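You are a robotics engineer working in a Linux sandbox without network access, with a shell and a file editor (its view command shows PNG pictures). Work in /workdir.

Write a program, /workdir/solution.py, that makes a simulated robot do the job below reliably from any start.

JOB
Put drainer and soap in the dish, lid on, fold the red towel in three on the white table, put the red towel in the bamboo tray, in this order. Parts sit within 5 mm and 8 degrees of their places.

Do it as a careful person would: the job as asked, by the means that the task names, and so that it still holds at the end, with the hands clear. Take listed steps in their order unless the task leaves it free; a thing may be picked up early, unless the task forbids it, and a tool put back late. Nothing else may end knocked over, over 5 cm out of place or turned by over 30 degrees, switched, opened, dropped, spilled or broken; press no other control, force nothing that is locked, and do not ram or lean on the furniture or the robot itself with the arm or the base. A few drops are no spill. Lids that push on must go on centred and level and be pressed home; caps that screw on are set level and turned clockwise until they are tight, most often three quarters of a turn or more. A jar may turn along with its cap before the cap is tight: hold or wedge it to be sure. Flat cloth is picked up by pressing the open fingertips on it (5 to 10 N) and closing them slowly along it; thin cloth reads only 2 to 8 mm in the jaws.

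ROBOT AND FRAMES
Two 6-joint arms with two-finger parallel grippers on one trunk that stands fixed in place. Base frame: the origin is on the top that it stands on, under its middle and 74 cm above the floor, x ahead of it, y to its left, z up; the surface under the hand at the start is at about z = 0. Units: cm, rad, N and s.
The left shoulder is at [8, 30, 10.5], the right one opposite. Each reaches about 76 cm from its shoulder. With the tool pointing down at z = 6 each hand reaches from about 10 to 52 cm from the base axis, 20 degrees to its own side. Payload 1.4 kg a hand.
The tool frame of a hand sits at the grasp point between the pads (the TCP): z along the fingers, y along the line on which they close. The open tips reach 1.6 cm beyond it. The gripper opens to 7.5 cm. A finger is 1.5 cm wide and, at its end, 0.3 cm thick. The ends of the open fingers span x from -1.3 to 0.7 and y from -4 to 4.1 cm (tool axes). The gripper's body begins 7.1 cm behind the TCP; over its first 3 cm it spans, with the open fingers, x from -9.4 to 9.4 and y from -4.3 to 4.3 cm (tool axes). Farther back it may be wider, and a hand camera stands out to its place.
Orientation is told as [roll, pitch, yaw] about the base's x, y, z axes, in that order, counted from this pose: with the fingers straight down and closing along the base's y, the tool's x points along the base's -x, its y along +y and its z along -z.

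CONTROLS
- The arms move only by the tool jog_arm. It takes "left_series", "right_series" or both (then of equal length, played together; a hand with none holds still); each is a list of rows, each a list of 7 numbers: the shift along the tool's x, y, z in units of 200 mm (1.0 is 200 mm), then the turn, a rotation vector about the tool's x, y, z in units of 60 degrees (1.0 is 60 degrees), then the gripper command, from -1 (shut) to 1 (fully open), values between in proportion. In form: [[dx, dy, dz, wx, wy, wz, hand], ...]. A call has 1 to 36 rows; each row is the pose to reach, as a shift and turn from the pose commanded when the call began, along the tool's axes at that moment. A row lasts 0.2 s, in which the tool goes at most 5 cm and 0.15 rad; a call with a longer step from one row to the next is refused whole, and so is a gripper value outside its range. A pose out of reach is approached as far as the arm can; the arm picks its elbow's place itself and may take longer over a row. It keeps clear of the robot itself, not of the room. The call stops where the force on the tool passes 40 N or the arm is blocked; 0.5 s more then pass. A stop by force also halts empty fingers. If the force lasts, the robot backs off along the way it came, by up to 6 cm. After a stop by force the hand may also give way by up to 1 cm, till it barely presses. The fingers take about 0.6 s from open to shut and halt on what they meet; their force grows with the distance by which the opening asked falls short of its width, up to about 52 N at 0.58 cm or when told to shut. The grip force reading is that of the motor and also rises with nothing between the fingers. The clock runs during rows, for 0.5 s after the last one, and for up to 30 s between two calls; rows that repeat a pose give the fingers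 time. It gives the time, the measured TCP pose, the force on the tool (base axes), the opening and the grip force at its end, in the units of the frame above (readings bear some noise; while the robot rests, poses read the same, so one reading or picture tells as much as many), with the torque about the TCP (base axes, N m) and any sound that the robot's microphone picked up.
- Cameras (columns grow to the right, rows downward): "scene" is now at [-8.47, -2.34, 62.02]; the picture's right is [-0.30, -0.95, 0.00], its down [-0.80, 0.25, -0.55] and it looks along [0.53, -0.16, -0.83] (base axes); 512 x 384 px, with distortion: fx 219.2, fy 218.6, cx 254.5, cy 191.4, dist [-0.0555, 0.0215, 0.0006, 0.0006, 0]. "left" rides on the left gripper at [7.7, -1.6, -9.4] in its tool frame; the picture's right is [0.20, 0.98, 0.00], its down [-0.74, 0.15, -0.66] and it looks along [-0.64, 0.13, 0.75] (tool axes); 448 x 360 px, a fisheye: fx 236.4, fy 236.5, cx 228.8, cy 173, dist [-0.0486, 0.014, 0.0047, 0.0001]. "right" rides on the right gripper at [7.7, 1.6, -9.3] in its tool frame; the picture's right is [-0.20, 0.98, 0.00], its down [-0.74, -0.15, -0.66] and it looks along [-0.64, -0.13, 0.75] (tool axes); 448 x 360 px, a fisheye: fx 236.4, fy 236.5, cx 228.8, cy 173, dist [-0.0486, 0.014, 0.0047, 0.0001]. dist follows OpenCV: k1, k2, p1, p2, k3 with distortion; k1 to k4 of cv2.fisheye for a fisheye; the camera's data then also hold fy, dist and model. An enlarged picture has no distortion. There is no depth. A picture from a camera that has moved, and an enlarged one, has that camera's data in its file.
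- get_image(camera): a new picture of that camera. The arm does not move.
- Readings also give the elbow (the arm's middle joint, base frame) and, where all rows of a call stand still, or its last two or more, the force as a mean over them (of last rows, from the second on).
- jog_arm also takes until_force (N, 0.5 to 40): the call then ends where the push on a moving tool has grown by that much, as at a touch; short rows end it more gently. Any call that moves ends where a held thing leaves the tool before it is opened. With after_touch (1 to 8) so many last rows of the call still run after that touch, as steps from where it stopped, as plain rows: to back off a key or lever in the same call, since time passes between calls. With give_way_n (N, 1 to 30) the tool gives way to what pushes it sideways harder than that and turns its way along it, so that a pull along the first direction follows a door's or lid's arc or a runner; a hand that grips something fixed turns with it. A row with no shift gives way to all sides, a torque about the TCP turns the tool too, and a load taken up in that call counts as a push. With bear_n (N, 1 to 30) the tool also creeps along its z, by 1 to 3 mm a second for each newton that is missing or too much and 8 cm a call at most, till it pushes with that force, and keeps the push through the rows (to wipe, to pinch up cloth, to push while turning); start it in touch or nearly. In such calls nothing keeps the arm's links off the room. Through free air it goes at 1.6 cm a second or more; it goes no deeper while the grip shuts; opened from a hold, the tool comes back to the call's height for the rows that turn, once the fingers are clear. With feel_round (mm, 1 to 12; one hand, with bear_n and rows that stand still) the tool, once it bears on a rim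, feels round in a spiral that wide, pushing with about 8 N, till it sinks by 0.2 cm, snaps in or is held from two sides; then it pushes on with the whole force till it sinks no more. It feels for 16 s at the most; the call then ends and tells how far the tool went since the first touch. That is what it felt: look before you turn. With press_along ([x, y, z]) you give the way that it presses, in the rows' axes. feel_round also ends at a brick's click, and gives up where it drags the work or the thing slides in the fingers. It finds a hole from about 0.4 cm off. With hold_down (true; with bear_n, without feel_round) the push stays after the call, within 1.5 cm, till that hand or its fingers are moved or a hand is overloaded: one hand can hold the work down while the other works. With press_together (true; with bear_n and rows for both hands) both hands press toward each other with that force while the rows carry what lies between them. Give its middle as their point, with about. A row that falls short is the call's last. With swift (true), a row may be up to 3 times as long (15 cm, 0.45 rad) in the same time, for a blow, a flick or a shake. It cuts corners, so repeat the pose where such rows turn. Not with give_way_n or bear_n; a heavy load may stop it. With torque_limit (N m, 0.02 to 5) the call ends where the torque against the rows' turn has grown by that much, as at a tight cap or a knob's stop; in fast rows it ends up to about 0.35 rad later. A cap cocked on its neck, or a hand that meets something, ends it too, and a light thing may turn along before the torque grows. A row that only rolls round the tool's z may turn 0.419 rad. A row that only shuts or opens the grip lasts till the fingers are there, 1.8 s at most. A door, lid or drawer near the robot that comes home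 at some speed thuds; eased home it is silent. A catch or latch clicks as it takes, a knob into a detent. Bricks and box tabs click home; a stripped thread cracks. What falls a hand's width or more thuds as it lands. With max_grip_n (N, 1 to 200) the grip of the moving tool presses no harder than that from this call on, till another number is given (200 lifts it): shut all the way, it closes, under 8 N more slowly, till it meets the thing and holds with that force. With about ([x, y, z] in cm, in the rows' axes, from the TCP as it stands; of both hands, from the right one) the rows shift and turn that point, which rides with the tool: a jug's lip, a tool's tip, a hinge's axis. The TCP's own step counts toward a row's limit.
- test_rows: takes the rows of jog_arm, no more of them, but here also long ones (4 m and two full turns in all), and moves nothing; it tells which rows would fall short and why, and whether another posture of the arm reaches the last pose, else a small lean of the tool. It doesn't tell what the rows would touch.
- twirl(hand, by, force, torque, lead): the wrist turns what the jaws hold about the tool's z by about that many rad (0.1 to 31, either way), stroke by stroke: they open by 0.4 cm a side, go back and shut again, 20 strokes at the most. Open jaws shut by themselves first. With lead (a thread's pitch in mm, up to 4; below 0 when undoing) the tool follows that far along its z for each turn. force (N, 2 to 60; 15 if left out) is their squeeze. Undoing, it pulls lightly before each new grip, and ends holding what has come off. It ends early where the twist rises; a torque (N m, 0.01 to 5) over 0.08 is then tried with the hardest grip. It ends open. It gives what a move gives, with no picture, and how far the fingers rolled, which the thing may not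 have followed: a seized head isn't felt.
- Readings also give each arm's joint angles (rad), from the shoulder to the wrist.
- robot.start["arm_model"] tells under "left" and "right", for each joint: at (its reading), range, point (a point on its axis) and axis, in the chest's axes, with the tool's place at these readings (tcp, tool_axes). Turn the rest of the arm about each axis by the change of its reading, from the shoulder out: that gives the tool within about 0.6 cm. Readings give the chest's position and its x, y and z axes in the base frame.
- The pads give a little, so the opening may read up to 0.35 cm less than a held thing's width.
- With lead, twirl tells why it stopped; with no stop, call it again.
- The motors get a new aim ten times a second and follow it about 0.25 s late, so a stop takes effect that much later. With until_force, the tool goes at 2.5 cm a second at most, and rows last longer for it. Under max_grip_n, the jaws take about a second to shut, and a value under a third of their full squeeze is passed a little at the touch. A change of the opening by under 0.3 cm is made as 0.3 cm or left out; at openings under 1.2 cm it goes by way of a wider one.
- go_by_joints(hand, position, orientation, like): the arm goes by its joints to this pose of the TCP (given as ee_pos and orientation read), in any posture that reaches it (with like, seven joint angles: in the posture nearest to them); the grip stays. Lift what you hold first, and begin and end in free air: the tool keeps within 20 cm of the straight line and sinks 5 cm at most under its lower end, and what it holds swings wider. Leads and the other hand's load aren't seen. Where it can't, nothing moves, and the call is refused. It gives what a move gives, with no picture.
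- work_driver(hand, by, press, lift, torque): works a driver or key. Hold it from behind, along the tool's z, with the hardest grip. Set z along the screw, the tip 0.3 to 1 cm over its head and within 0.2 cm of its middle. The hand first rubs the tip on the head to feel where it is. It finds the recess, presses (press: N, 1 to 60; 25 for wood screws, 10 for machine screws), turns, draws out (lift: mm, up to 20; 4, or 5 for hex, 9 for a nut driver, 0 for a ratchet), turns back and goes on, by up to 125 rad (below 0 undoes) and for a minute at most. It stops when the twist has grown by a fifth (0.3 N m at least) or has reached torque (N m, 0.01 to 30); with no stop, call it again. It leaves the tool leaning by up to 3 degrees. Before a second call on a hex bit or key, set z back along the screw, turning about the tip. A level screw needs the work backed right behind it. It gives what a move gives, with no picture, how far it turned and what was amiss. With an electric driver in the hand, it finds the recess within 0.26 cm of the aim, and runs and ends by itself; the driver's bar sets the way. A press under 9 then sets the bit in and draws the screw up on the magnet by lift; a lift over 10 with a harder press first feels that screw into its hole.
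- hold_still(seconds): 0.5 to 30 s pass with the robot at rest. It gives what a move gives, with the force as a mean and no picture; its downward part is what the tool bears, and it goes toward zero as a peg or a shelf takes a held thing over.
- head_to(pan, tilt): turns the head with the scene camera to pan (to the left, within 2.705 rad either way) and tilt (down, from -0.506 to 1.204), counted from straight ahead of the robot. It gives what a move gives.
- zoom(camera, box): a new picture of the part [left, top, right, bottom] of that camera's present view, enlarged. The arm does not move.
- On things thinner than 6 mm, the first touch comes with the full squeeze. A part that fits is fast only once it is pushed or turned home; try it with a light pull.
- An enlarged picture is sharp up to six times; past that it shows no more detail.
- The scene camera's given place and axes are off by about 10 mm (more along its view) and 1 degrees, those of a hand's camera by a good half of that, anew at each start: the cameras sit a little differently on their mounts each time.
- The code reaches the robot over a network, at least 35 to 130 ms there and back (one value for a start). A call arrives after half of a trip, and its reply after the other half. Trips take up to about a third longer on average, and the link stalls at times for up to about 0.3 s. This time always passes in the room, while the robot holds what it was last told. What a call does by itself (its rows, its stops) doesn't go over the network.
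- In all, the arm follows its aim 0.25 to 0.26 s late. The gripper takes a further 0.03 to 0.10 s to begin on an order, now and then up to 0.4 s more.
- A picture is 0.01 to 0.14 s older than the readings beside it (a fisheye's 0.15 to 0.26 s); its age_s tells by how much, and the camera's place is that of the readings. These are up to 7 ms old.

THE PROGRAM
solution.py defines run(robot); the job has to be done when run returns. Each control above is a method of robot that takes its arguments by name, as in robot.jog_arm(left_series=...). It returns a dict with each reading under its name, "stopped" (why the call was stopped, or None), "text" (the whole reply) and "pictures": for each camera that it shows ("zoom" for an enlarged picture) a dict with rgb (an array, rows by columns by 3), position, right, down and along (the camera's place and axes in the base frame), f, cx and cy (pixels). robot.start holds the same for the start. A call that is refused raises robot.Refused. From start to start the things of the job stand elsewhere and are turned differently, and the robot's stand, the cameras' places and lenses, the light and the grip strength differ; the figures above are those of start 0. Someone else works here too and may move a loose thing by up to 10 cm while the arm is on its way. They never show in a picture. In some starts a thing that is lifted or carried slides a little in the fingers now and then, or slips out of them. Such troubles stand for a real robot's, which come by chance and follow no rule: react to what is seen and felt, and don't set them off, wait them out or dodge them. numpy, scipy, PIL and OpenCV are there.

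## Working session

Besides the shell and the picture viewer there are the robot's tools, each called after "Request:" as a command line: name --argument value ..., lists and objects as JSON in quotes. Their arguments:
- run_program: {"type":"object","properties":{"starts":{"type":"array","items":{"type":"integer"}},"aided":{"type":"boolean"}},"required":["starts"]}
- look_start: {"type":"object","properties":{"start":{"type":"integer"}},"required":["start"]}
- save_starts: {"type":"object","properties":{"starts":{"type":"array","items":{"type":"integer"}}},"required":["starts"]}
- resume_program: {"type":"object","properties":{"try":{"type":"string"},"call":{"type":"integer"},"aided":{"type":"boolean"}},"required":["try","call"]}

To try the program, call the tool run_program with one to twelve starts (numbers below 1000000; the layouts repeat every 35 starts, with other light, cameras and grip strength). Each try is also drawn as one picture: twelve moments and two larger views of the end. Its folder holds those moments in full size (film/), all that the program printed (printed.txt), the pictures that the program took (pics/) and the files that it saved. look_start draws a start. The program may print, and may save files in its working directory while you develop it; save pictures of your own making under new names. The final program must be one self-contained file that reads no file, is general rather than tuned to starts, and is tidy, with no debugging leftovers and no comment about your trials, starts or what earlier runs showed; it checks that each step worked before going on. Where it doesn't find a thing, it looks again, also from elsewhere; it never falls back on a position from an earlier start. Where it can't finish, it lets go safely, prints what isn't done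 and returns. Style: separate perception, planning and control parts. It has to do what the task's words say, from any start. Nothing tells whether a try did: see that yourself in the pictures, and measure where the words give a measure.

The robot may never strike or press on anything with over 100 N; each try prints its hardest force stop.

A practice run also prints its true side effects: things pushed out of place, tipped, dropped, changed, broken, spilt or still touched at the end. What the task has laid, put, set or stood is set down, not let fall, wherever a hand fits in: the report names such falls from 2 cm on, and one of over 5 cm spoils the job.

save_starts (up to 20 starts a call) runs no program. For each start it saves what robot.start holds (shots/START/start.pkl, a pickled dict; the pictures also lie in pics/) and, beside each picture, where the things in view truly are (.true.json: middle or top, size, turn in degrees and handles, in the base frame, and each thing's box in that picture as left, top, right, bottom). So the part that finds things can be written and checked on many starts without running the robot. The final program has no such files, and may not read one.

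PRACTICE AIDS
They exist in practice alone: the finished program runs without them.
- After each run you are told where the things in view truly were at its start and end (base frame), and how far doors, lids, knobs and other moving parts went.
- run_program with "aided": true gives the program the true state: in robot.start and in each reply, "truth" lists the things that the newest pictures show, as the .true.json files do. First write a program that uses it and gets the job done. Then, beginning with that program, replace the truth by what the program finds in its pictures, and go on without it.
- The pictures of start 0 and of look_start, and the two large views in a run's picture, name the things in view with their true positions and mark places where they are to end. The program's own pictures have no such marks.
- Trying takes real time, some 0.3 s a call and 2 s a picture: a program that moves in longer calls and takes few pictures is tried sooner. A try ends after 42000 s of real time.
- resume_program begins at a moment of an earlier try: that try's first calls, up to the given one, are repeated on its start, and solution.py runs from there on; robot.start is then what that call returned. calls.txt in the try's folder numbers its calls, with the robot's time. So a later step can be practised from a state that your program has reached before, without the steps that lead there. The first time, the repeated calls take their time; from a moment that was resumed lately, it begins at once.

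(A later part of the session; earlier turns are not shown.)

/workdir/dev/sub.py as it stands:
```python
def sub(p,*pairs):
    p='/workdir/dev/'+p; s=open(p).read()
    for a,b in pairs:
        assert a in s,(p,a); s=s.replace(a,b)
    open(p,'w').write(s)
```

```bash
cd /workdir && awk 'NR>=2520' solution.py
```

```text
            self.pull(hand, offset, poses)
        finally:
            self.arms.go({hand: self.arms.pose(hand)})
            self.arms.set_jaws([hand], RIM_OPENING)
            self.arms.go({hand: within_reach(hand, raised(self.arms.pose(hand), HOVER + 1))}, shift=1.5)

    def pull(self, hand, offset, poses):
        """Takes the tray along these poses, the held side just off the table; the readings are off by `offset`."""
        grip = compose(inverted((poses[0][0] + offset, poses[0][1])), self.arms.pose(hand))
        if abs(self.arms.width(hand) - RIM_WIDTH) > 0.5:
            raise Failed("the fingers did not close on the tray's rim")
        path = [compose((pose[0] + offset + 0.5 * UP, pose[1]), grip) for pose in poses]
        played = self.arms.track({hand: [within_reach(hand, pose) for pose in path]}, shift=2.0, turn=0.07, ease=True)
        self.scene.poses[TRAY] = poses[-1]
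        if not played:
            raise Failed("the tray has slipped or caught")
        self.arms.insist(hand, within_reach(hand, raised(path[-1], -0.3)))
        self.arms.settle({hand: raised(path[-1], -0.5)})

    def astray(self):
        """How far the tray is from where it stood; a turn counts as much as it shifts the tray's ends."""
        if self.home is None:
            return 0.0
        change = way_to(self.scene, self.home)
        return max(distance(change, (0, 0)), abs(change[2]) * TRAY.half[0])

    def put_back(self):
        for good_enough in (1.5, 2.0, 2.5, 3.0, 3.5, 3.5, np.inf):
            self.place.survey((TRAY,))
            slide = self.astray() > good_enough and slide_to(self.scene, self.home)
            if not slide:
                break
            with suppress(Failed):
                self.slide(*slide)
        if self.astray() > 4.0:
            raise Failed("the tray does not stand where it stood")


class Folding:
    """Spreads the towel, folds it in three and lays it in the tray."""

    def __init__(self, workplace, sliding):
        self.place, self.arms, self.eyes, self.scene = workplace, workplace.arms, workplace.eyes, workplace.scene
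        self.sliding = sliding
        self.hold, self.yaw = None, 0.0  # how the hands hold the towel, and abreast of which heading
        self.dropped = []  # where they last let go of it
        self.folded = None  # once it is folded: the heading toward its lowest edge
        self.head = None  # where the head's camera saw it from
        self.doubted = False  # whether a hand's camera has just failed to find it

    def run(self):
        """Looks at the towel and does whatever it needs next, until it lies folded in the tray."""
        setbacks = 0
        for _ in range(40):
            try:
                towel = self.look()
                if self.stowed(towel):
                    return
                self.advance(towel, setbacks)
                setbacks = 0
            except Failed:
                setbacks += 1
                self.let_go()
        raise Failed("the towel does not lie folded in the tray")

    def stowed(self, towel):
        return self.folded is not None and towel.outside(self.scene.poses[TRAY]) < 0.15 and towel.is_stack(leeway=1.5)

    def advance(self, towel, setbacks):
        """Does the next step. After several setbacks in a row, it turns to other ways than the best one."""
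        on_table = towel.outside(self.scene.poses[TRAY]) > 0.9
        if self.folded is not None and towel.is_stack() and on_table and setbacks < 5:
            return self.stow(towel)
        slide = on_table and setbacks < 2 and plan_clearing(self.scene)
        if slide:
            return self.sliding.slide(*slide)
        moves, self.folded = list(itertools.islice(self.options(towel), max(setbacks % 5, 1))), None
        if not moves:
            raise Failed("the towel's corners are out of reach")
        return self.fold(moves[-1]) if moves[-1].stroke is FOLD else self.spread(moves[-1])

    def options(self, towel):
        """Ways to go on, the best first. A towel that has been lifted before is least tangled where it hung lowest."""
        loose = [corner for corner in towel.corners if distance_from(self.dropped, corner.tip) > 12]
        yield from plan_folds(towel, self.scene)
        yield from plan_spreads(towel.likely_edges(loose), self.scene)
        yield from plan_spreads(towel.straight_sides(self.dropped), self.scene, slack=2.0)
        yield from plan_tugs(loose, self.scene)
        yield from plan_spreads(towel.open_edges(), self.scene)
        yield from plan_tugs(towel.corners, self.scene)

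    def look(self):
        self.scene.poses = {shape: self.scene.poses[shape] for shape in (TRAY, LID)}
        self.place.survey((), (TRAY, LID))
        self.scene.poses[DISH] = standing(self.scene.poses[LID][0], yaw_of(self.scene.poses[LID]))
        if len(self.scene.cloth) < 10:
            raise Failed("the towel is nowhere to be seen")
        middle = (self.scene.cloth.min(0) + self.scene.cloth.max(0)) / 2
        view = self.eyes.enlarge("scene", self.eyes.look("scene"), middle + (self.scene.cloth - middle) * 1.35)
        towel, self.head = Towel(view, middle), view.position
        return towel

    def spread(self, move):
        self.take(move)
        self.stroke(move.site, move.stroke)
        self.release(0.0)

    def lower_edge(self, site, reach):
        marks = at_height(at_site(site, *every((-reach - 5, reach + 5), (-reach - 14, reach + 14)).T), 0.0)
        return lower_edge(self.eyes.enlarge("scene", self.eyes.look("scene"), marks), site, reach)

    def fold(self, move):
        """Lets the hanging towel's lower edge settle on the table, then lays the rest to and fro over it."""
        self.take(move)
        edge = self.touch_down(move.site)
        self.stroke(edge, FIRST_LAYER, ZIGZAG)
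        settled = self.lower_edge(edge, 3.0)
        self.stroke(edge if settled is None else settled, ZIGZAG)
        self.folded = self.yaw + np.pi
        self.release(0.5)

    def touch_down(self, site):
        """Gives the site where the lower edge lands. Tries again if it lies crooked, or badly for the next step."""
        aim = site
        for tries_left in (3, 2, 1, 0):
            self.stroke(aim, TOUCH_DOWN, FIRST_LAYER + ZIGZAG)
            edge = self.lower_edge(aim, 7.0)
            if edge is not None:
                planned, actual = cost_after_fold(self.scene, np.array([site, edge]), 0.5)
                if actual < planned + 3 or tries_left < 2:
                    return edge
                aim = aim + 0.6 * (site - edge)
        raise Failed("the towel's lower edge does not lie straight")

    def stow(self, towel):
        """Lays the folded towel in the tray or, if that is out of reach, fetches it."""
        middle, along, _, width = towel.box()
        across = self.folded + wrap(along + np.pi / 2 - self.folded, np.pi)
        move, slide = plan_stow(np.array([*middle, across, width - 0.5]), self.scene)
        if slide:
            return self.sliding.slide(*slide)
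        self.take(move)
        self.hold.half = -distance(*(tip_of(self.arms.pose(hand)) for hand in HANDS)) / 2
        self.stroke(move.site, LAY_IN)
        self.release(0.5, 6.0)

    def take(self, move):
        """Pinches the cloth up with each hand; a hand that comes up empty, or misses a layer, tries again."""
        pinches = dict(move.pinches)
        for hand, pinch in pinches.items():
            self.place.travel(hand, inverse(hand, *hover_pose(hand, pinch, CLOTH_HOVER)), OPEN)
        self.hold, self.yaw = move.hold, move.yaw
        for tries_left in (2, 1, 0):
            self.arms.settle({hand: (*hover_pose(hand, pinch, 3.0 + pinch.nip.rise / 2), pinch.nip.opening)
                              for hand, pinch in pinches.items()})
            pinches = {hand: self.aimed(hand, pinch) for hand, pinch in pinches.items()}
            self.press(pinches)
            self.arms.set_jaws(pinches, 0.0)
            missed = [hand for hand, pinch in pinches.items()
                      if tries_left and pinch.nip is AT_STACK and left_lying(self.eyes.look(hand), pinch.corner)]
            self.arms.follow({hand: [hover_pose(hand, pinch, height) for height in (1.0, LIFTED)]
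                              for hand, pinch in pinches.items()}, shift=2.5)
            for hand in pinches:
                self.arms.check_aim(hand)
            pinches = {hand: pinch for hand, pinch in pinches.items()
                       if hand in missed or self.arms.width(hand) < (pinch.nip if tries_left else AT_EDGE).thickness}
            if not pinches:
                self.doubted = False
                return
        raise Failed("the fingers get no hold of the towel")

    def aimed(self, hand, pinch):
        """The pinch, moved to where the hand's own camera shows its place on the cloth."""
        view, corner, inward = self.eyes.look(hand), pinch.corner, pinch.outward + np.pi
        if corner.juts:
            tip, _, score = find_corner(view, corner.tip, corner.inward, reach=3.0 + pinch.nip.rise / 3)
            tip = seen_twice(tip, view.position, corner.tip, self.head, pinch.nip.rise)
        else:
            guess = clear_of_ends(view, corner.tip, inward) if pinch.nip is AT_STACK else corner.tip
            tip, score = find_edge(view, guess, inward)
        if score < 0.45 and not self.doubted:
            self.doubted = True
            raise Failed("the towel is not where it was seen")
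        if score < (0.75 if corner.juts else 0.45):
            return pinch
        return replace(pinch, corner=replace(corner, tip=tip), spot=pinch.spot + tip - corner.tip)

    def press(self, pinches):
        """Sets the open fingers on the cloth; at a stack, the outer one slides under its edge before they press."""
        paths = {}
        for hand, pinch in pinches.items():
            above = self.arms.overshoot(hand, hover_pose(hand, pinch, pinch.nip.height + 1.2))
            touching = within_reach(hand, raised(above, -1.2))
            force = 4.0 if pinch.nip.slide else pinch.nip.press
            paths[hand] = [above, above, touching, pressing(hand, touching, force)]
        self.arms.follow(paths, shift=1.1, max_grip_n=200)
        goals = {hand: slid_under(hand, pinch, self.arms.pose(hand))
                 for hand, pinch in pinches.items() if pinch.nip.slide}
        if goals:
            self.arms.settle(goals, shift=0.8)
            for hand, goal in goals.items():
                self.arms.coax(hand, goal, -direction(pinches[hand].outward))
            self.arms.go({hand: pressing(hand, self.arms.aim[hand], pinches[hand].nip.press) for hand in goals})

    def stroke(self, site, legs, later=()):
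        """Plays the legs of a stroke at a site, in postures from which the later ones can follow."""
        paths = plan_stroke(self.hold, self.arms.aim, self.yaw, site, [*legs, *later], rigid_things(self.scene))
        if paths is None:
            raise Failed("the arms cannot lay the towel there")
        self.yaw = site[2]
        for leg in paths[:len(legs)]:
            played = self.arms.track(leg, shift=4.0, ease=True)
            if not played or min(map(self.arms.width, leg)) < AT_EDGE.thickness:
                raise Failed("the towel has slipped or caught")

    def release(self, ahead, opening=5.0):
        """Opens the fingers while moving on by this share of the opening, so that none drags the cloth; lifts them."""
        hands, self.hold = list(self.hold.grips), None
        if any(self.arms.opening[hand] == 0 and self.arms.width(hand) > AT_EDGE.thickness for hand in hands):
            self.dropped = [tip_of(self.arms.pose(hand)) for hand in hands]
        ways = {hand: withdrawal(hand, self.arms.aim[hand], self.yaw, ahead * opening, rigid_things(self.scene))
                for hand in hands}
        self.arms.follow({hand: [(*pose, opening) for pose in way] for hand, way in ways.items()})

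    def let_go(self):
        """After a mishap: lays down whatever the fingers still hold, as flat as it will go."""
        if self.hold is None:
            return
        if self.hold.half < 0:
            self.hold, self.yaw = self.hold.turned_round(), wrap(self.yaw + np.pi)
        for rank in RANKS:
            tips = np.array([tip_of(self.arms.pose(hand)) for hand in self.hold.grips])
            if tips[:, 2].max() < 8:
                break
            slack = replace(self.hold, half=0.4 * distance(tips[0], tips[-1]), hanging=LOOSE, landing=LOOSE)
            site = spread_sites(self.scene)[rank]
            for leg in plan_stroke(slack, self.arms.aim, self.yaw, site, SPREAD, rigid_things(self.scene)) or ():
                self.yaw = site[2]
                if not self.arms.follow(leg, shift=4.0, ease=True):
                    break
        self.release(0.0)


# ======================================================================================================================
# The job as a whole
# ======================================================================================================================

class Job:
    """Takes the steps in their order and tells what is left undone."""

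    def __init__(self, robot):
        self.place = Workplace(robot)
        self.undone = []

    def attempt(self, step, what):
        try:
            step()
        except Failed as reason:
            self.undone.append(f"{what}: {reason}")
            return False
        return True

    def run(self):
        if not self.attempt(self.place.begin, "the whole job"):
            return self.undone
        if self.attempt(self.assemble_dish, "the soap dish, and so the towel"):
            lid = self.place.scene.poses[LID]
            self.attempt(self.put_towel_away, "the towel")
            self.attempt(partial(self.check_lid, lid), "the soap dish")
        self.attempt(self.place.park, "drawing the hands back")
        return self.undone

    def assemble_dish(self):
        self.place.survey(THINGS)
        Assembly(self.place).run()

    def put_towel_away(self):
        sliding = Sliding(self.place)
        folding = Folding(self.place, sliding)
        for _ in range(2):
            try:
                folding.run()
            finally:
                self.attempt(sliding.put_back, "putting the tray back")
            if folding.stowed(folding.look()):
                return
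        raise Failed("it does not stay folded in the tray")

    def check_lid(self, seated):
        """If the lid is not where it was put on, sees whether the dish went with it, and else puts it on again."""
        scene, assembly = self.place.scene, Assembly(self.place)
        self.place.survey((LID,))
        if distance(scene.poses[LID][0], seated[0]) > 2.0:
            self.place.survey((LID, DISH))
            scene.poses.update({shape: scene.seat(shape) for shape in (DRAINER, SOAP)})
            if not assembly.still_seated(LID):
                assembly.run(seated=2)


def run(robot):
    undone = Job(robot).run()
    print("Not done: " + "; ".join(undone) + "." if undone else "The job is done.")
```

```bash
cd /workdir && grep -n "\.middle" dev/src/*.py dev/spy.py dev/exp/*.py 2>/dev/null | head; grep -n -B12 -A14 "self.middle" solution.py; grep -n -A4 "^ZIGZAG\|^FIRST_LAYER\|^TOUCH_DOWN\|^LAY_IN\|^AT_STACK" solution.py
```

```text
dev/src/45_towel.py:79:        self.middle = grid[red].mean(0)
1177-        grid = square_grid(near, 40, self.GRAIN)
1178-        red = ndimage.binary_fill_holes(ndimage.binary_closing(cloth_map(view, grid, height) > 0, iterations=2))
1179-        smooth = ndimage.binary_opening(red).astype(np.uint8)
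1180-        contours, _ = cv2.findContours(smooth, cv2.RETR_EXTERNAL, cv2.CHAIN_APPROX_NONE)
1181-        contour = max(contours, key=cv2.contourArea, default=None)
1182-        self.area = 0.0 if contour is None else cv2.contourArea(contour) * self.GRAIN ** 2
1183-        if self.area < 60:
1184-            raise Failed("the towel does not show")
1185-        cells = ndimage.gaussian_filter1d(contour[::-1, 0].astype(float), 1.0, axis=0, mode="wrap")
1186-        length = np.append(0, np.cumsum(np.linalg.norm(np.diff(cells, axis=0), axis=1))) * self.GRAIN
1187-        cells = np.stack([np.interp(np.arange(0, length[-1], self.STEP), length, column) for column in cells.T], 1)
1188-        self.outline = grid[0, 0] + cells * self.GRAIN
1189:        self.middle = grid[red].mean(0)
1190-        inner = ndimage.binary_erosion(red, iterations=3)
1191-        shade = np.log(sample(view.rgb[..., 0].copy(), view.project(at_height(grid, height))) + 0.03)
1192-        slope = ndimage.gaussian_gradient_magnitude(shade, 1.0) / self.GRAIN
1193-        self.inside, self.creases = grid[inner], np.clip(slope[inner] / 0.3, 0, 1)
1194-        self.corners = self.find_corners()
1195-
1196-    def creased(self, points, reach):
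1197-        """How creased the cloth is within reach of these points, from 0 to 1."""
1198-        near = distance(self.inside[:, None], np.reshape(points, (-1, 2))).min(1) < reach
1199-        return self.creases[near].mean() if near.any() else 1.0
1200-
1201-    def stretch(self, first, last):
1202-        """The part of the outline that leads from one index to another."""
1203-        return self.outline[(first + np.arange((last - first) % len(self.outline) + 1)) % len(self.outline)]
1681:AT_STACK = Nip(opening=7.0, beyond=1.3, lean=0.2, slide=2.5, press=5.0, thickness=0.75)
1682-SPREAD_HALF, FOLD_HALF = WIDTH / 2 - AT_CORNER.inset + 1.1, WIDTH / 2 - AT_EDGE.inset - 0.2
1683-CARRY_HALF = -11.5
1684-LIFTED, CLOTH_HOVER = 4.0, 6.5
1685-
--
1687:TOUCH_DOWN = [[(-2, 46.5)], [(1.5, 43), (9.5, 38.5), (15, 36)]]
1688:FIRST_LAYER = [[(14.3, 30.4)]]
1689:ZIGZAG = [[(10.3, 28.7), (-3.7, 14.7)], [(2.0, 13.9), (6.3, 12.0), (9.5, 8.8), (11.8, 3.1)]]
1690-FOLD = TOUCH_DOWN + FIRST_LAYER + ZIGZAG
1691:LAY_IN = [[(-7, 20)], [(-7, 13), (-2.5, 9), (2, 5.6), (3.5, 4)]]
1692-TUG = [[(-8, 38)], [(4, 51)], [(-1, 45), (-26, 15), (-27, 5)]]
1693-SPREAD_ENDS = [SPREAD[1][0], *SPREAD[2][-2:]]
1694-
1695-FLIPS, TILTS = np.array([-np.pi / 2, np.pi / 2]), np.arange(-0.7, 0.71, 0.1)
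```

```bash
cd /workdir/dev && cp -r src src_044 2>/dev/null; python3 - <<'EOF'
from sub import sub
sub('src/45_towel.py',("        self.middle = grid[red].mean(0)\n",""))
EOF
python3 final.py && python3 unused.py | cut -c1-160; cp ../solution.py final_045.py
```

```text
2821 lines; 0 over 120
UNDEFINED follow 370 ROW_TURN
UNDEFINED follow 370 ROW_SHIFT
[]
[(1500, 'def footprint(shape, pose, margin=0.3):'), (1531, 'feet = footprint(shape, (places, rots))'), (1605, 'return Obstacles(scene, without=(shape,)).gap(*fo
```

Request:
run_program --starts '[592,593,594,595,596,597,598,599,600,601,602,603]'

```text
start 592: the program ran to its end; ended at 313 s after 248 calls; force stops 1, the hardest at 40 N; side effects: none; picture: runs/045_start592/film.png
truly, at the start (base frame, cm): teal soap dish middle [35.9, -27.7, 0.7], turned 5.0 degrees; slatted soap drainer middle [54.3, -23.5, 0.7], turned -164.0 degrees; purple soap bar middle [35.5, -14.2, 1.0], turned 21.0 degrees; teal china lid middle [21.1, -15.3, 3.2], turned 82.0 degrees; red towel middle [36.9, 5.1, 2.0], its own corners [[48.7, 13.6, 0.8], [32.7, 10.6, 0.3], [26.0, 6.1, 3.2], [45.4, -5.1, 0.3]], 28% lying open; white table top [28.6, 7.4, 0.0], turned 85.0 degrees; bamboo tray inside top [37.4, 39.3, 0.6], turned 86.0 degrees; bamboo tray middle [37.4, 39.3, 1.4], turned 86.0 degrees
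truly, at the end (base frame, cm): teal soap dish middle [36.0, -28.3, 0.7], turned 6.0 degrees; teal china lid middle [36.0, -28.3, 3.7], turned 6.0 degrees; red towel middle [38.8, 38.6, 1.8], its own corners [[54.9, 44.1, 1.3], [25.6, 49.0, 0.9], [24.1, 31.9, 0.9], [51.0, 30.0, 0.9]], 34% lying open; white table top [28.6, 7.4, 0.0], turned 85.0 degrees; bamboo tray inside top [38.2, 39.2, 0.6], turned 84.0 degrees; bamboo tray middle [38.2, 39.2, 1.4], turned 84.0 degrees
The job is done.

start 593: the program ran to its end; ended at 309 s after 250 calls; force stops 0; side effects: none; picture: runs/045_start593/film.png
truly, at the start (base frame, cm): teal soap dish middle [55.4, -7.5, 0.7], turned -146.0 degrees; slatted soap drainer middle [49.3, 6.4, 0.7], turned -156.0 degrees; purple soap bar middle [34.1, -0.1, 1.0], turned 1.0 degrees; teal china lid middle [21.4, -14.1, 3.2], turned 85.0 degrees; red towel middle [32.0, 22.3, 2.0], its own corners [[42.1, 32.2, 0.3], [27.3, 27.1, 0.3], [22.2, 22.8, 3.0], [41.5, 12.7, 0.3]], 26% lying open; white table top [27.1, 20.7, 0.0], turned 101.0 degrees; bamboo tray inside top [21.7, 58.9, 0.6], turned 95.0 degrees; succulent middle [11.2, -44.6, 5.3], turned 101.0 degrees; bamboo tray middle [21.7, 58.9, 1.4], turned 95.0 degrees
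truly, at the end (base frame, cm): teal soap dish middle [55.1, -6.8, 0.7], turned -146.0 degrees; teal china lid middle [55.2, -6.6, 3.7], turned 34.0 degrees; red towel middle [23.2, 58.5, 1.5], its own corners [[38.0, 66.5, 1.3], [8.6, 66.8, 1.3], [9.2, 49.5, 1.5], [38.2, 51.5, 0.9]], 36% lying open; white table top [27.1, 20.7, 0.0], turned 101.0 degrees; bamboo tray inside top [22.5, 58.3, 0.6], turned 93.0 degrees
The job is done.

start 594: the program ran to its end; ended at 1011 s after 849 calls; force stops 0; side effects: none; picture: runs/045_start594/film.png
truly, at the start (base frame, cm): teal soap dish middle [35.0, -34.4, 0.7], turned -171.0 degrees; slatted soap drainer middle [48.6, -37.9, 0.7], turned 149.0 degrees; purple soap bar middle [53.7, -4.4, 1.0], turned -70.0 degrees; teal china lid middle [32.9, -19.9, 3.2], turned 169.0 degrees; red towel middle [34.2, 2.3, 2.0], its own corners [[48.4, 7.0, 1.0], [31.9, 9.5, 0.3], [14.0, 2.5, 0.3], [39.5, -10.2, 0.5]], 33% lying open; white table top [27.7, 4.6, 0.0], turned 77.0 degrees; bamboo tray inside top [42.2, 43.5, 0.6], turned 71.0 degrees; bamboo tray middle [42.2, 43.5, 1.4], turned 71.0 degrees
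truly, at the end (base frame, cm): teal soap dish middle [35.0, -34.4, 0.7], turned -171.0 degrees; slatted soap drainer middle [48.6, -37.9, 0.7], turned 149.0 degrees; purple soap bar middle [53.7, -4.4, 1.0], turned -70.0 degrees; teal china lid middle [32.9, -19.9, 3.2], turned 169.0 degrees; red towel middle [34.2, 2.3, 2.0], its own corners [[48.4, 7.0, 1.0], [31.9, 9.5, 0.3], [14.0, 2.5, 0.3], [39.5, -10.2, 0.5]], 33% lying open; white table top [27.7, 4.6, 0.0], turned 77.0 degrees; bamboo tray inside top [42.2, 43.5, 0.6], turned 71.0 degrees
Not done: the soap dish, and so the towel: the drainer is not in its place.

start 595: the program ran to its end; ended at 274 s after 207 calls; force stops 0; side effects: none; picture: runs/045_start595/film.png
truly, at the start (base frame, cm): teal soap dish middle [36.2, -34.8, 0.7], turned 57.0 degrees; slatted soap drainer middle [46.4, -19.6, 0.7], turned 160.0 degrees; purple soap bar middle [35.4, -11.2, 1.0], turned -110.0 degrees; teal china lid middle [18.6, -16.9, 3.2], turned -149.0 degrees; red towel middle [43.0, 4.0, 1.8], its own corners [[56.0, 10.4, 0.3], [40.1, 10.7, 0.3], [22.4, 2.6, 0.5], [48.8, -9.4, 0.3]], 33% lying open; white table top [31.8, 7.7, 0.0], turned 76.0 degrees; bamboo tray inside top [47.2, 46.7, 0.6], turned 97.0 degrees; bamboo tray middle [47.2, 46.7, 1.4], turned 97.0 degrees
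truly, at the end (base frame, cm): teal soap dish middle [36.2, -34.8, 0.7], turned 57.0 degrees; teal china lid middle [36.0, -34.7, 3.7], turned -123.0 degrees; red towel middle [47.2, 46.4, 1.6], its own corners [[62.1, 53.8, 1.3], [32.7, 54.5, 0.9], [33.4, 37.6, 0.9], [61.7, 41.4, 0.9]], 35% lying open; white table top [31.8, 7.7, 0.0], turned 76.0 degrees; bamboo tray inside top [47.3, 46.7, 0.6], turned 93.0 degrees
The job is done.

start 596: the program ran to its end; ended at 293 s after 221 calls; force stops 0; side effects: none; picture: runs/045_start596/film.png
truly, at the start (base frame, cm): teal soap dish middle [29.5, -15.7, 0.7], turned 160.0 degrees; slatted soap drainer middle [28.7, 4.7, 0.7], turned 119.0 degrees; purple soap bar middle [47.3, -7.7, 1.0], turned 30.0 degrees; teal china lid middle [14.7, 13.3, 3.2], turned -87.0 degrees; red towel middle [52.7, 8.2, 2.0], its own corners [[66.3, 2.8, 0.7], [55.3, 14.6, 0.3], [37.9, 21.7, 1.7], [48.6, -3.7, 0.3]], 29% lying open; white table top [45.7, 22.0, 0.0], turned 32.0 degrees; bamboo tray inside top [78.5, 42.1, 0.6], turned 44.0 degrees; bamboo tray middle [78.5, 42.1, 1.4], turned 44.0 degrees
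truly, at the end (base frame, cm): teal soap dish middle [29.7, -15.2, 0.7], turned 160.0 degrees; teal china lid middle [29.7, -15.0, 3.7], turned -20.0 degrees; red towel middle [79.7, 43.5, 1.6], its own corners [[97.0, 39.6, 0.9], [75.9, 60.4, 0.9], [64.6, 45.5, 3.1], [85.8, 29.6, 0.9]], 36% lying open; white table top [45.7, 22.0, 0.0], turned 32.0 degrees; bamboo tray inside top [78.6, 43.1, 0.6], turned 45.0 degrees
The job is done.

start 597: the program ran to its end; ended at 283 s after 215 calls; force stops 0; side effects: none; picture: runs/045_start597/film.png
truly, at the start (base frame, cm): teal soap dish middle [20.4, -21.2, 0.7], turned -87.0 degrees; slatted soap drainer middle [21.9, 5.6, 0.7], turned 129.0 degrees; purple soap bar middle [42.7, -1.4, 1.0], turned -75.0 degrees; teal china lid middle [10.0, -7.6, 3.2], turned -128.0 degrees; red towel middle [35.0, 20.1, 2.0], its own corners [[46.5, 28.5, 2.3], [32.3, 26.8, 0.3], [16.9, 23.0, 4.4], [39.8, 7.5, 0.3]], 29% lying open; white table top [27.0, 24.4, 0.0], turned 56.0 degrees; bamboo tray inside top [55.7, 54.8, 0.6], turned 52.0 degrees; bamboo tray middle [55.7, 54.8, 1.4], turned 52.0 degrees
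truly, at the end (base frame, cm): teal soap dish middle [20.2, -21.2, 0.7], turned -87.0 degrees; teal china lid middle [20.1, -21.4, 3.7], turned -88.0 degrees; red towel middle [54.3, 54.5, 1.7], its own corners [[71.1, 51.8, 2.1], [47.4, 69.6, 1.4], [39.6, 58.7, 0.9], [60.6, 41.4, 0.9]], 32% lying open; white table top [27.0, 24.4, 0.0], turned 56.0 degrees; bamboo tray inside top [54.6, 55.0, 0.6], turned 53.0 degrees
The job is done.

start 598: the program ran to its end; ended at 333 s after 264 calls; force stops 0; side effects: none; picture: runs/045_start598/film.png
truly, at the start (base frame, cm): teal soap dish middle [30.4, -19.6, 0.7], turned 174.0 degrees; slatted soap drainer middle [43.7, -16.0, 0.7], turned 56.0 degrees; purple soap bar middle [50.6, -0.8, 1.0], turned -154.0 degrees; teal china lid middle [48.5, -35.7, 3.2], turned 175.0 degrees; red towel middle [35.9, 7.8, 2.0], its own corners [[48.0, 16.0, 0.9], [32.0, 13.4, 0.3], [16.5, 4.5, 2.7], [43.4, -2.6, 0.3]], 29% lying open; white table top [24.8, 5.7, 0.0], turned 89.0 degrees; bamboo tray inside top [37.3, 33.7, 0.6], turned 97.0 degrees; bamboo tray middle [37.3, 33.7, 1.4], turned 97.0 degrees
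truly, at the end (base frame, cm): teal soap dish middle [30.5, -18.9, 0.7], turned 174.0 degrees; teal china lid middle [30.6, -18.8, 3.7], turned 174.0 degrees; red towel middle [36.3, 33.0, 1.5], its own corners [[50.5, 42.8, 0.9], [20.8, 39.9, 0.9], [23.0, 23.2, 0.9], [51.1, 27.6, 1.8]], 37% lying open; white table top [24.8, 5.7, 0.0], turned 89.0 degrees; bamboo tray inside top [36.1, 34.0, 0.6], turned 94.0 degrees; bamboo tray middle [36.1, 34.0, 1.4], turned 94.0 degrees
The job is done.

start 599: the program ran to its end; ended at 289 s after 237 calls; force stops 0; side effects: none; picture: runs/045_start599/film.png
truly, at the start (base frame, cm): teal soap dish middle [34.1, -27.7, 0.7], turned 71.0 degrees; slatted soap drainer middle [32.9, -40.6, 0.7], turned -3.0 degrees; purple soap bar middle [48.1, -9.6, 1.0], turned 65.0 degrees; teal china lid middle [17.7, -12.4, 3.2], turned -131.0 degrees; red towel middle [34.2, 5.8, 2.0], its own corners [[47.5, 10.2, 0.8], [32.1, 12.5, 0.3], [25.8, 12.1, 3.2], [38.1, -6.6, 0.3]], 27% lying open; white table top [26.8, 7.5, 0.0], turned 76.0 degrees; bamboo tray inside top [36.1, 45.9, 0.6], turned 88.0 degrees; bamboo tray middle [36.1, 45.9, 1.4], turned 88.0 degrees
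truly, at the end (base frame, cm): teal soap dish middle [34.5, -27.8, 0.7], turned 71.0 degrees; teal china lid middle [34.6, -27.7, 3.7], turned -110.0 degrees; red towel middle [37.0, 45.9, 1.5], its own corners [[52.8, 52.0, 1.3], [23.6, 56.0, 0.9], [21.7, 38.7, 0.9], [51.0, 36.4, 0.9]], 36% lying open; white table top [26.8, 7.5, 0.0], turned 76.0 degrees; bamboo tray inside top [36.5, 45.7, 0.6], turned 86.0 degrees
The job is done.

start 600: the program ran to its end; ended at 318 s after 253 calls; force stops 0; side effects: none; picture: runs/045_start600/film.png
truly, at the start (base frame, cm): teal soap dish middle [21.1, -16.4, 0.7], turned 158.0 degrees; slatted soap drainer middle [41.8, -44.5, 0.7], turned -177.0 degrees; purple soap bar middle [36.4, -21.0, 1.0], turned -88.0 degrees; teal china lid middle [50.3, -22.2, 3.2], turned 103.0 degrees; red towel middle [35.7, 5.6, 2.0], its own corners [[49.5, 8.9, 0.4], [34.1, 12.3, 0.3], [28.0, 11.3, 3.3], [37.4, -7.2, 0.3]], 26% lying open; white table top [30.7, 6.9, 0.0], turned 77.0 degrees; bamboo tray inside top [40.4, 37.5, 0.6], turned 59.0 degrees; bamboo tray middle [40.4, 37.5, 1.4], turned 59.0 degrees
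truly, at the end (base frame, cm): teal soap dish middle [21.0, -16.4, 0.7], turned 158.0 degrees; teal china lid middle [20.8, -16.3, 3.7], turned 158.0 degrees; red towel middle [41.1, 37.5, 1.5], its own corners [[57.6, 35.4, 1.0], [33.9, 52.5, 2.5], [24.6, 38.0, 0.9], [47.7, 22.9, 0.9]], 35% lying open; white table top [30.7, 6.9, 0.0], turned 77.0 degrees; bamboo tray inside top [41.2, 37.6, 0.6], turned 58.0 degrees; bamboo tray middle [41.2, 37.6, 1.4], turned 58.0 degrees
The job is done.

start 601: the program ran to its end; ended at 298 s after 224 calls; force stops 0; side effects: none; picture: runs/045_start601/film.png
truly, at the start (base frame, cm): teal soap dish middle [23.3, -24.7, 0.7], turned 15.0 degrees; slatted soap drainer middle [37.9, -11.5, 0.7], turned -37.0 degrees; purple soap bar middle [50.6, 2.7, 1.0], turned 177.0 degrees; teal china lid middle [19.2, -0.2, 3.2], turned 144.0 degrees; red towel middle [32.6, 15.6, 1.9], its own corners [[47.0, 16.3, 0.9], [33.4, 22.8, 0.3], [13.4, 22.6, 0.3], [31.3, 3.1, 0.3]], 31% lying open; white table top [25.2, 21.0, 0.0], turned 59.0 degrees; bamboo tray inside top [43.1, 44.3, 0.6], turned 58.0 degrees; bamboo tray middle [43.1, 44.3, 1.4], turned 58.0 degrees
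truly, at the end (base frame, cm): teal soap dish middle [23.3, -24.6, 0.7], turned 15.0 degrees; teal china lid middle [23.2, -24.7, 3.7], turned -165.0 degrees; red towel middle [45.4, 43.8, 1.7], its own corners [[62.1, 41.6, 1.4], [37.8, 58.1, 2.0], [29.4, 43.2, 0.9], [52.5, 29.7, 0.9]], 33% lying open; white table top [25.2, 21.0, 0.0], turned 59.0 degrees; bamboo tray inside top [43.6, 44.3, 0.6], turned 57.0 degrees
The job is done.

start 602: the program ran to its end; ended at 348 s after 285 calls; force stops 0; side effects: none; picture: runs/045_start602/film.png
truly, at the start (base frame, cm): teal soap dish middle [39.5, -22.0, 0.7], turned 25.0 degrees; slatted soap drainer middle [41.2, -43.0, 0.7], turned 160.0 degrees; purple soap bar middle [53.1, -18.9, 1.0], turned 2.0 degrees; teal china lid middle [21.5, -33.6, 3.2], turned -57.0 degrees; red towel middle [34.9, -0.7, 2.0], its own corners [[47.7, 5.5, 1.0], [32.0, 5.6, 0.3], [24.2, 4.8, 2.4], [38.8, -12.7, 0.3]], 26% lying open; white table top [30.5, -0.2, 0.0], turned 87.0 degrees; bamboo tray inside top [38.9, 30.7, 0.6], turned 80.0 degrees; bamboo tray middle [38.9, 30.7, 1.4], turned 80.0 degrees
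truly, at the end (base frame, cm): teal soap dish middle [39.3, -21.7, 0.7], turned 25.0 degrees; teal china lid middle [39.4, -21.8, 3.7], turned 25.0 degrees; red towel middle [40.5, 30.9, 1.7], its own corners [[56.7, 33.7, 2.9], [28.3, 41.1, 1.1], [25.9, 24.3, 0.9], [53.5, 20.7, 0.9]], 33% lying open; white table top [30.5, -0.2, 0.0], turned 87.0 degrees; bamboo tray inside top [39.7, 30.8, 0.6], turned 80.0 degrees; bamboo tray middle [39.7, 30.8, 1.4], turned 80.0 degrees
The job is done.

start 603: the program ran to its end; ended at 317 s after 250 calls; force stops 0; side effects: none; picture: runs/045_start603/film.png
truly, at the start (base frame, cm): teal soap dish middle [40.0, -35.6, 0.7], turned -63.0 degrees; slatted soap drainer middle [49.4, -17.3, 0.7], turned -95.0 degrees; purple soap bar middle [54.0, 3.2, 1.0], turned 107.0 degrees; teal china lid middle [19.5, -17.6, 3.2], turned 128.0 degrees; red towel middle [39.3, -0.1, 1.9], its own corners [[50.4, 9.5, 0.9], [34.7, 5.7, 0.3], [20.3, -6.9, 0.3], [48.5, -10.8, 0.3]], 33% lying open; white table top [29.0, 10.5, 0.0], turned 88.0 degrees; bamboo tray inside top [37.2, 37.8, 0.6], turned 90.0 degrees; bamboo tray middle [37.2, 37.8, 1.4], turned 90.0 degrees
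truly, at the end (base frame, cm): teal soap dish middle [40.5, -35.4, 0.7], turned -63.0 degrees; teal china lid middle [40.8, -35.5, 3.7], turned 117.0 degrees; red towel middle [37.1, 39.5, 1.8], its own corners [[54.6, 44.4, 0.9], [25.8, 48.3, 0.9], [24.6, 30.4, 0.9], [34.5, 34.9, 0.9]], 35% lying open; white table top [29.0, 10.5, 0.0], turned 88.0 degrees; bamboo tray inside top [37.6, 38.1, 0.6], turned 89.0 degrees; bamboo tray middle [37.6, 38.1, 1.4], turned 89.0 degrees
The job is done.
```

View /workdir/runs/045_start594/film.png

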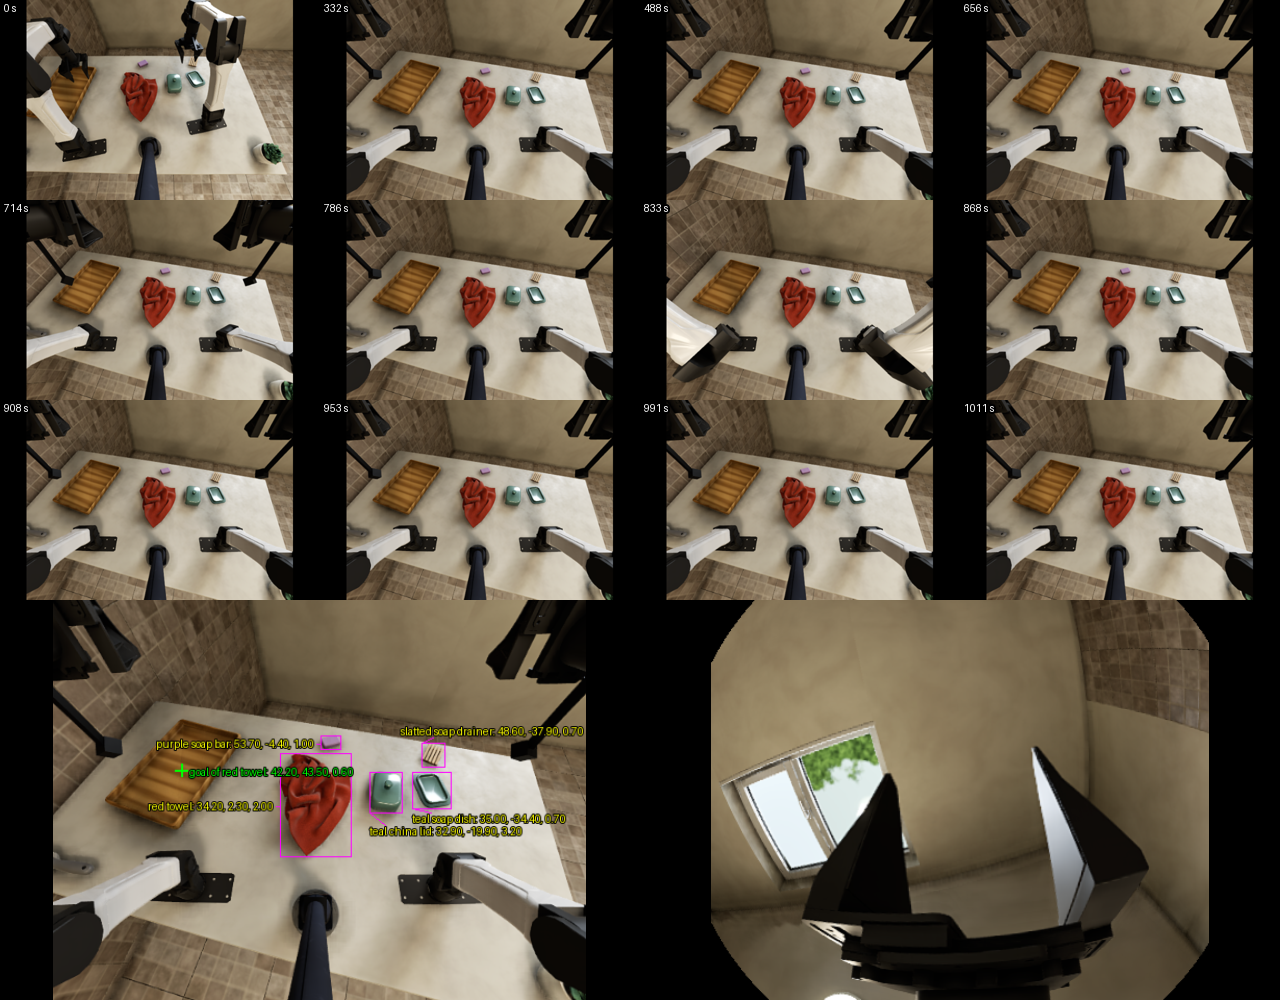

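```bash
cd /workdir/runs/045_start594 && ls; head -70 calls.txt | cut -c1-220; ls pics | head -80; ls pics | wc -l
```

```text
calls.txt
film
film.png
pics
printed.txt
solution.py
1 2.8 s jog_arm
2 4.0 s head_to
3 4.2 s get_image
4 4.3 s zoom
5 4.5 s zoom
6 4.7 s get_image
7 6.9 s get_image
8 7.1 s zoom
9 7.4 s zoom
10 7.6 s zoom
11 7.9 s zoom
12 8.3 s zoom
13 8.6 s zoom
14 8.9 s zoom
15 9.2 s zoom
16 11.5 s jog_arm
17 13.7 s jog_arm
18 13.8 s get_image
19 14.0 s zoom
20 14.3 s zoom
21 14.6 s zoom
22 14.9 s zoom
23 18.1 s jog_arm
24 21.1 s jog_arm
25 21.2 s get_image
26 21.4 s zoom
27 21.6 s zoom
28 21.9 s zoom
29 22.2 s zoom
30 42.0 s jog_arm
31 42.1 s get_image
32 46.0 s jog_arm
33 47.4 s jog_arm
34 47.5 s get_image
35 47.7 s zoom
36 47.9 s zoom
37 48.2 s get_image
38 48.4 s zoom
39 48.6 s zoom
40 48.9 s zoom
41 49.1 s zoom
42 49.4 s zoom
43 49.7 s zoom
44 50.0 s zoom
45 50.3 s get_image
46 50.5 s zoom
47 50.7 s zoom
48 51.0 s zoom
49 51.3 s zoom
50 51.6 s zoom
51 53.9 s jog_arm
52 55.9 s jog_arm
53 56.1 s get_image
54 56.2 s zoom
55 56.5 s zoom
56 56.8 s zoom
57 57.1 s zoom
58 57.4 s zoom
59 60.4 s jog_arm
60 63.2 s jog_arm
61 63.4 s get_image
62 63.6 s zoom
63 63.8 s zoom
64 64.1 s zoom
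65 64.4 s zoom
66 64.7 s zoom
67 85.2 s jog_arm
68 85.3 s get_image
69 89.2 s jog_arm
70 90.7 s jog_arm
000_left.json
000_left.png
000_right.json
000_right.png
000_scene.json
000_scene.png
003_scene.json
003_scene.png
004_zoom.json
004_zoom.png
005_zoom.json
005_zoom.png
006_scene.json
006_scene.png
007_scene.json
007_scene.png
008_zoom.json
008_zoom.png
009_zoom.json
009_zoom.png
010_zoom.json
010_zoom.png
011_zoom.json
011_zoom.png
012_zoom.json
012_zoom.png
013_zoom.json
013_zoom.png
014_zoom.json
014_zoom.png
015_zoom.json
015_zoom.png
019_scene.json
019_scene.png
020_zoom.json
020_zoom.png
021_zoom.json
021_zoom.png
022_zoom.json
022_zoom.png
023_zoom.json
023_zoom.png
027_scene.json
027_scene.png
028_zoom.json
028_zoom.png
029_zoom.json
029_zoom.png
030_zoom.json
030_zoom.png
031_zoom.json
031_zoom.png
034_right.json
034_right.png
038_scene.json
038_scene.png
039_zoom.json
039_zoom.png
040_zoom.json
040_zoom.png
041_scene.json
041_scene.png
042_zoom.json
042_zoom.png
043_zoom.json
043_zoom.png
044_zoom.json
044_zoom.png
045_zoom.json
045_zoom.png
046_zoom.json
046_zoom.png
047_zoom.json
047_zoom.png
048_zoom.json
048_zoom.png
049_scene.json
049_scene.png
050_zoom.json
050_zoom.png
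1364
```

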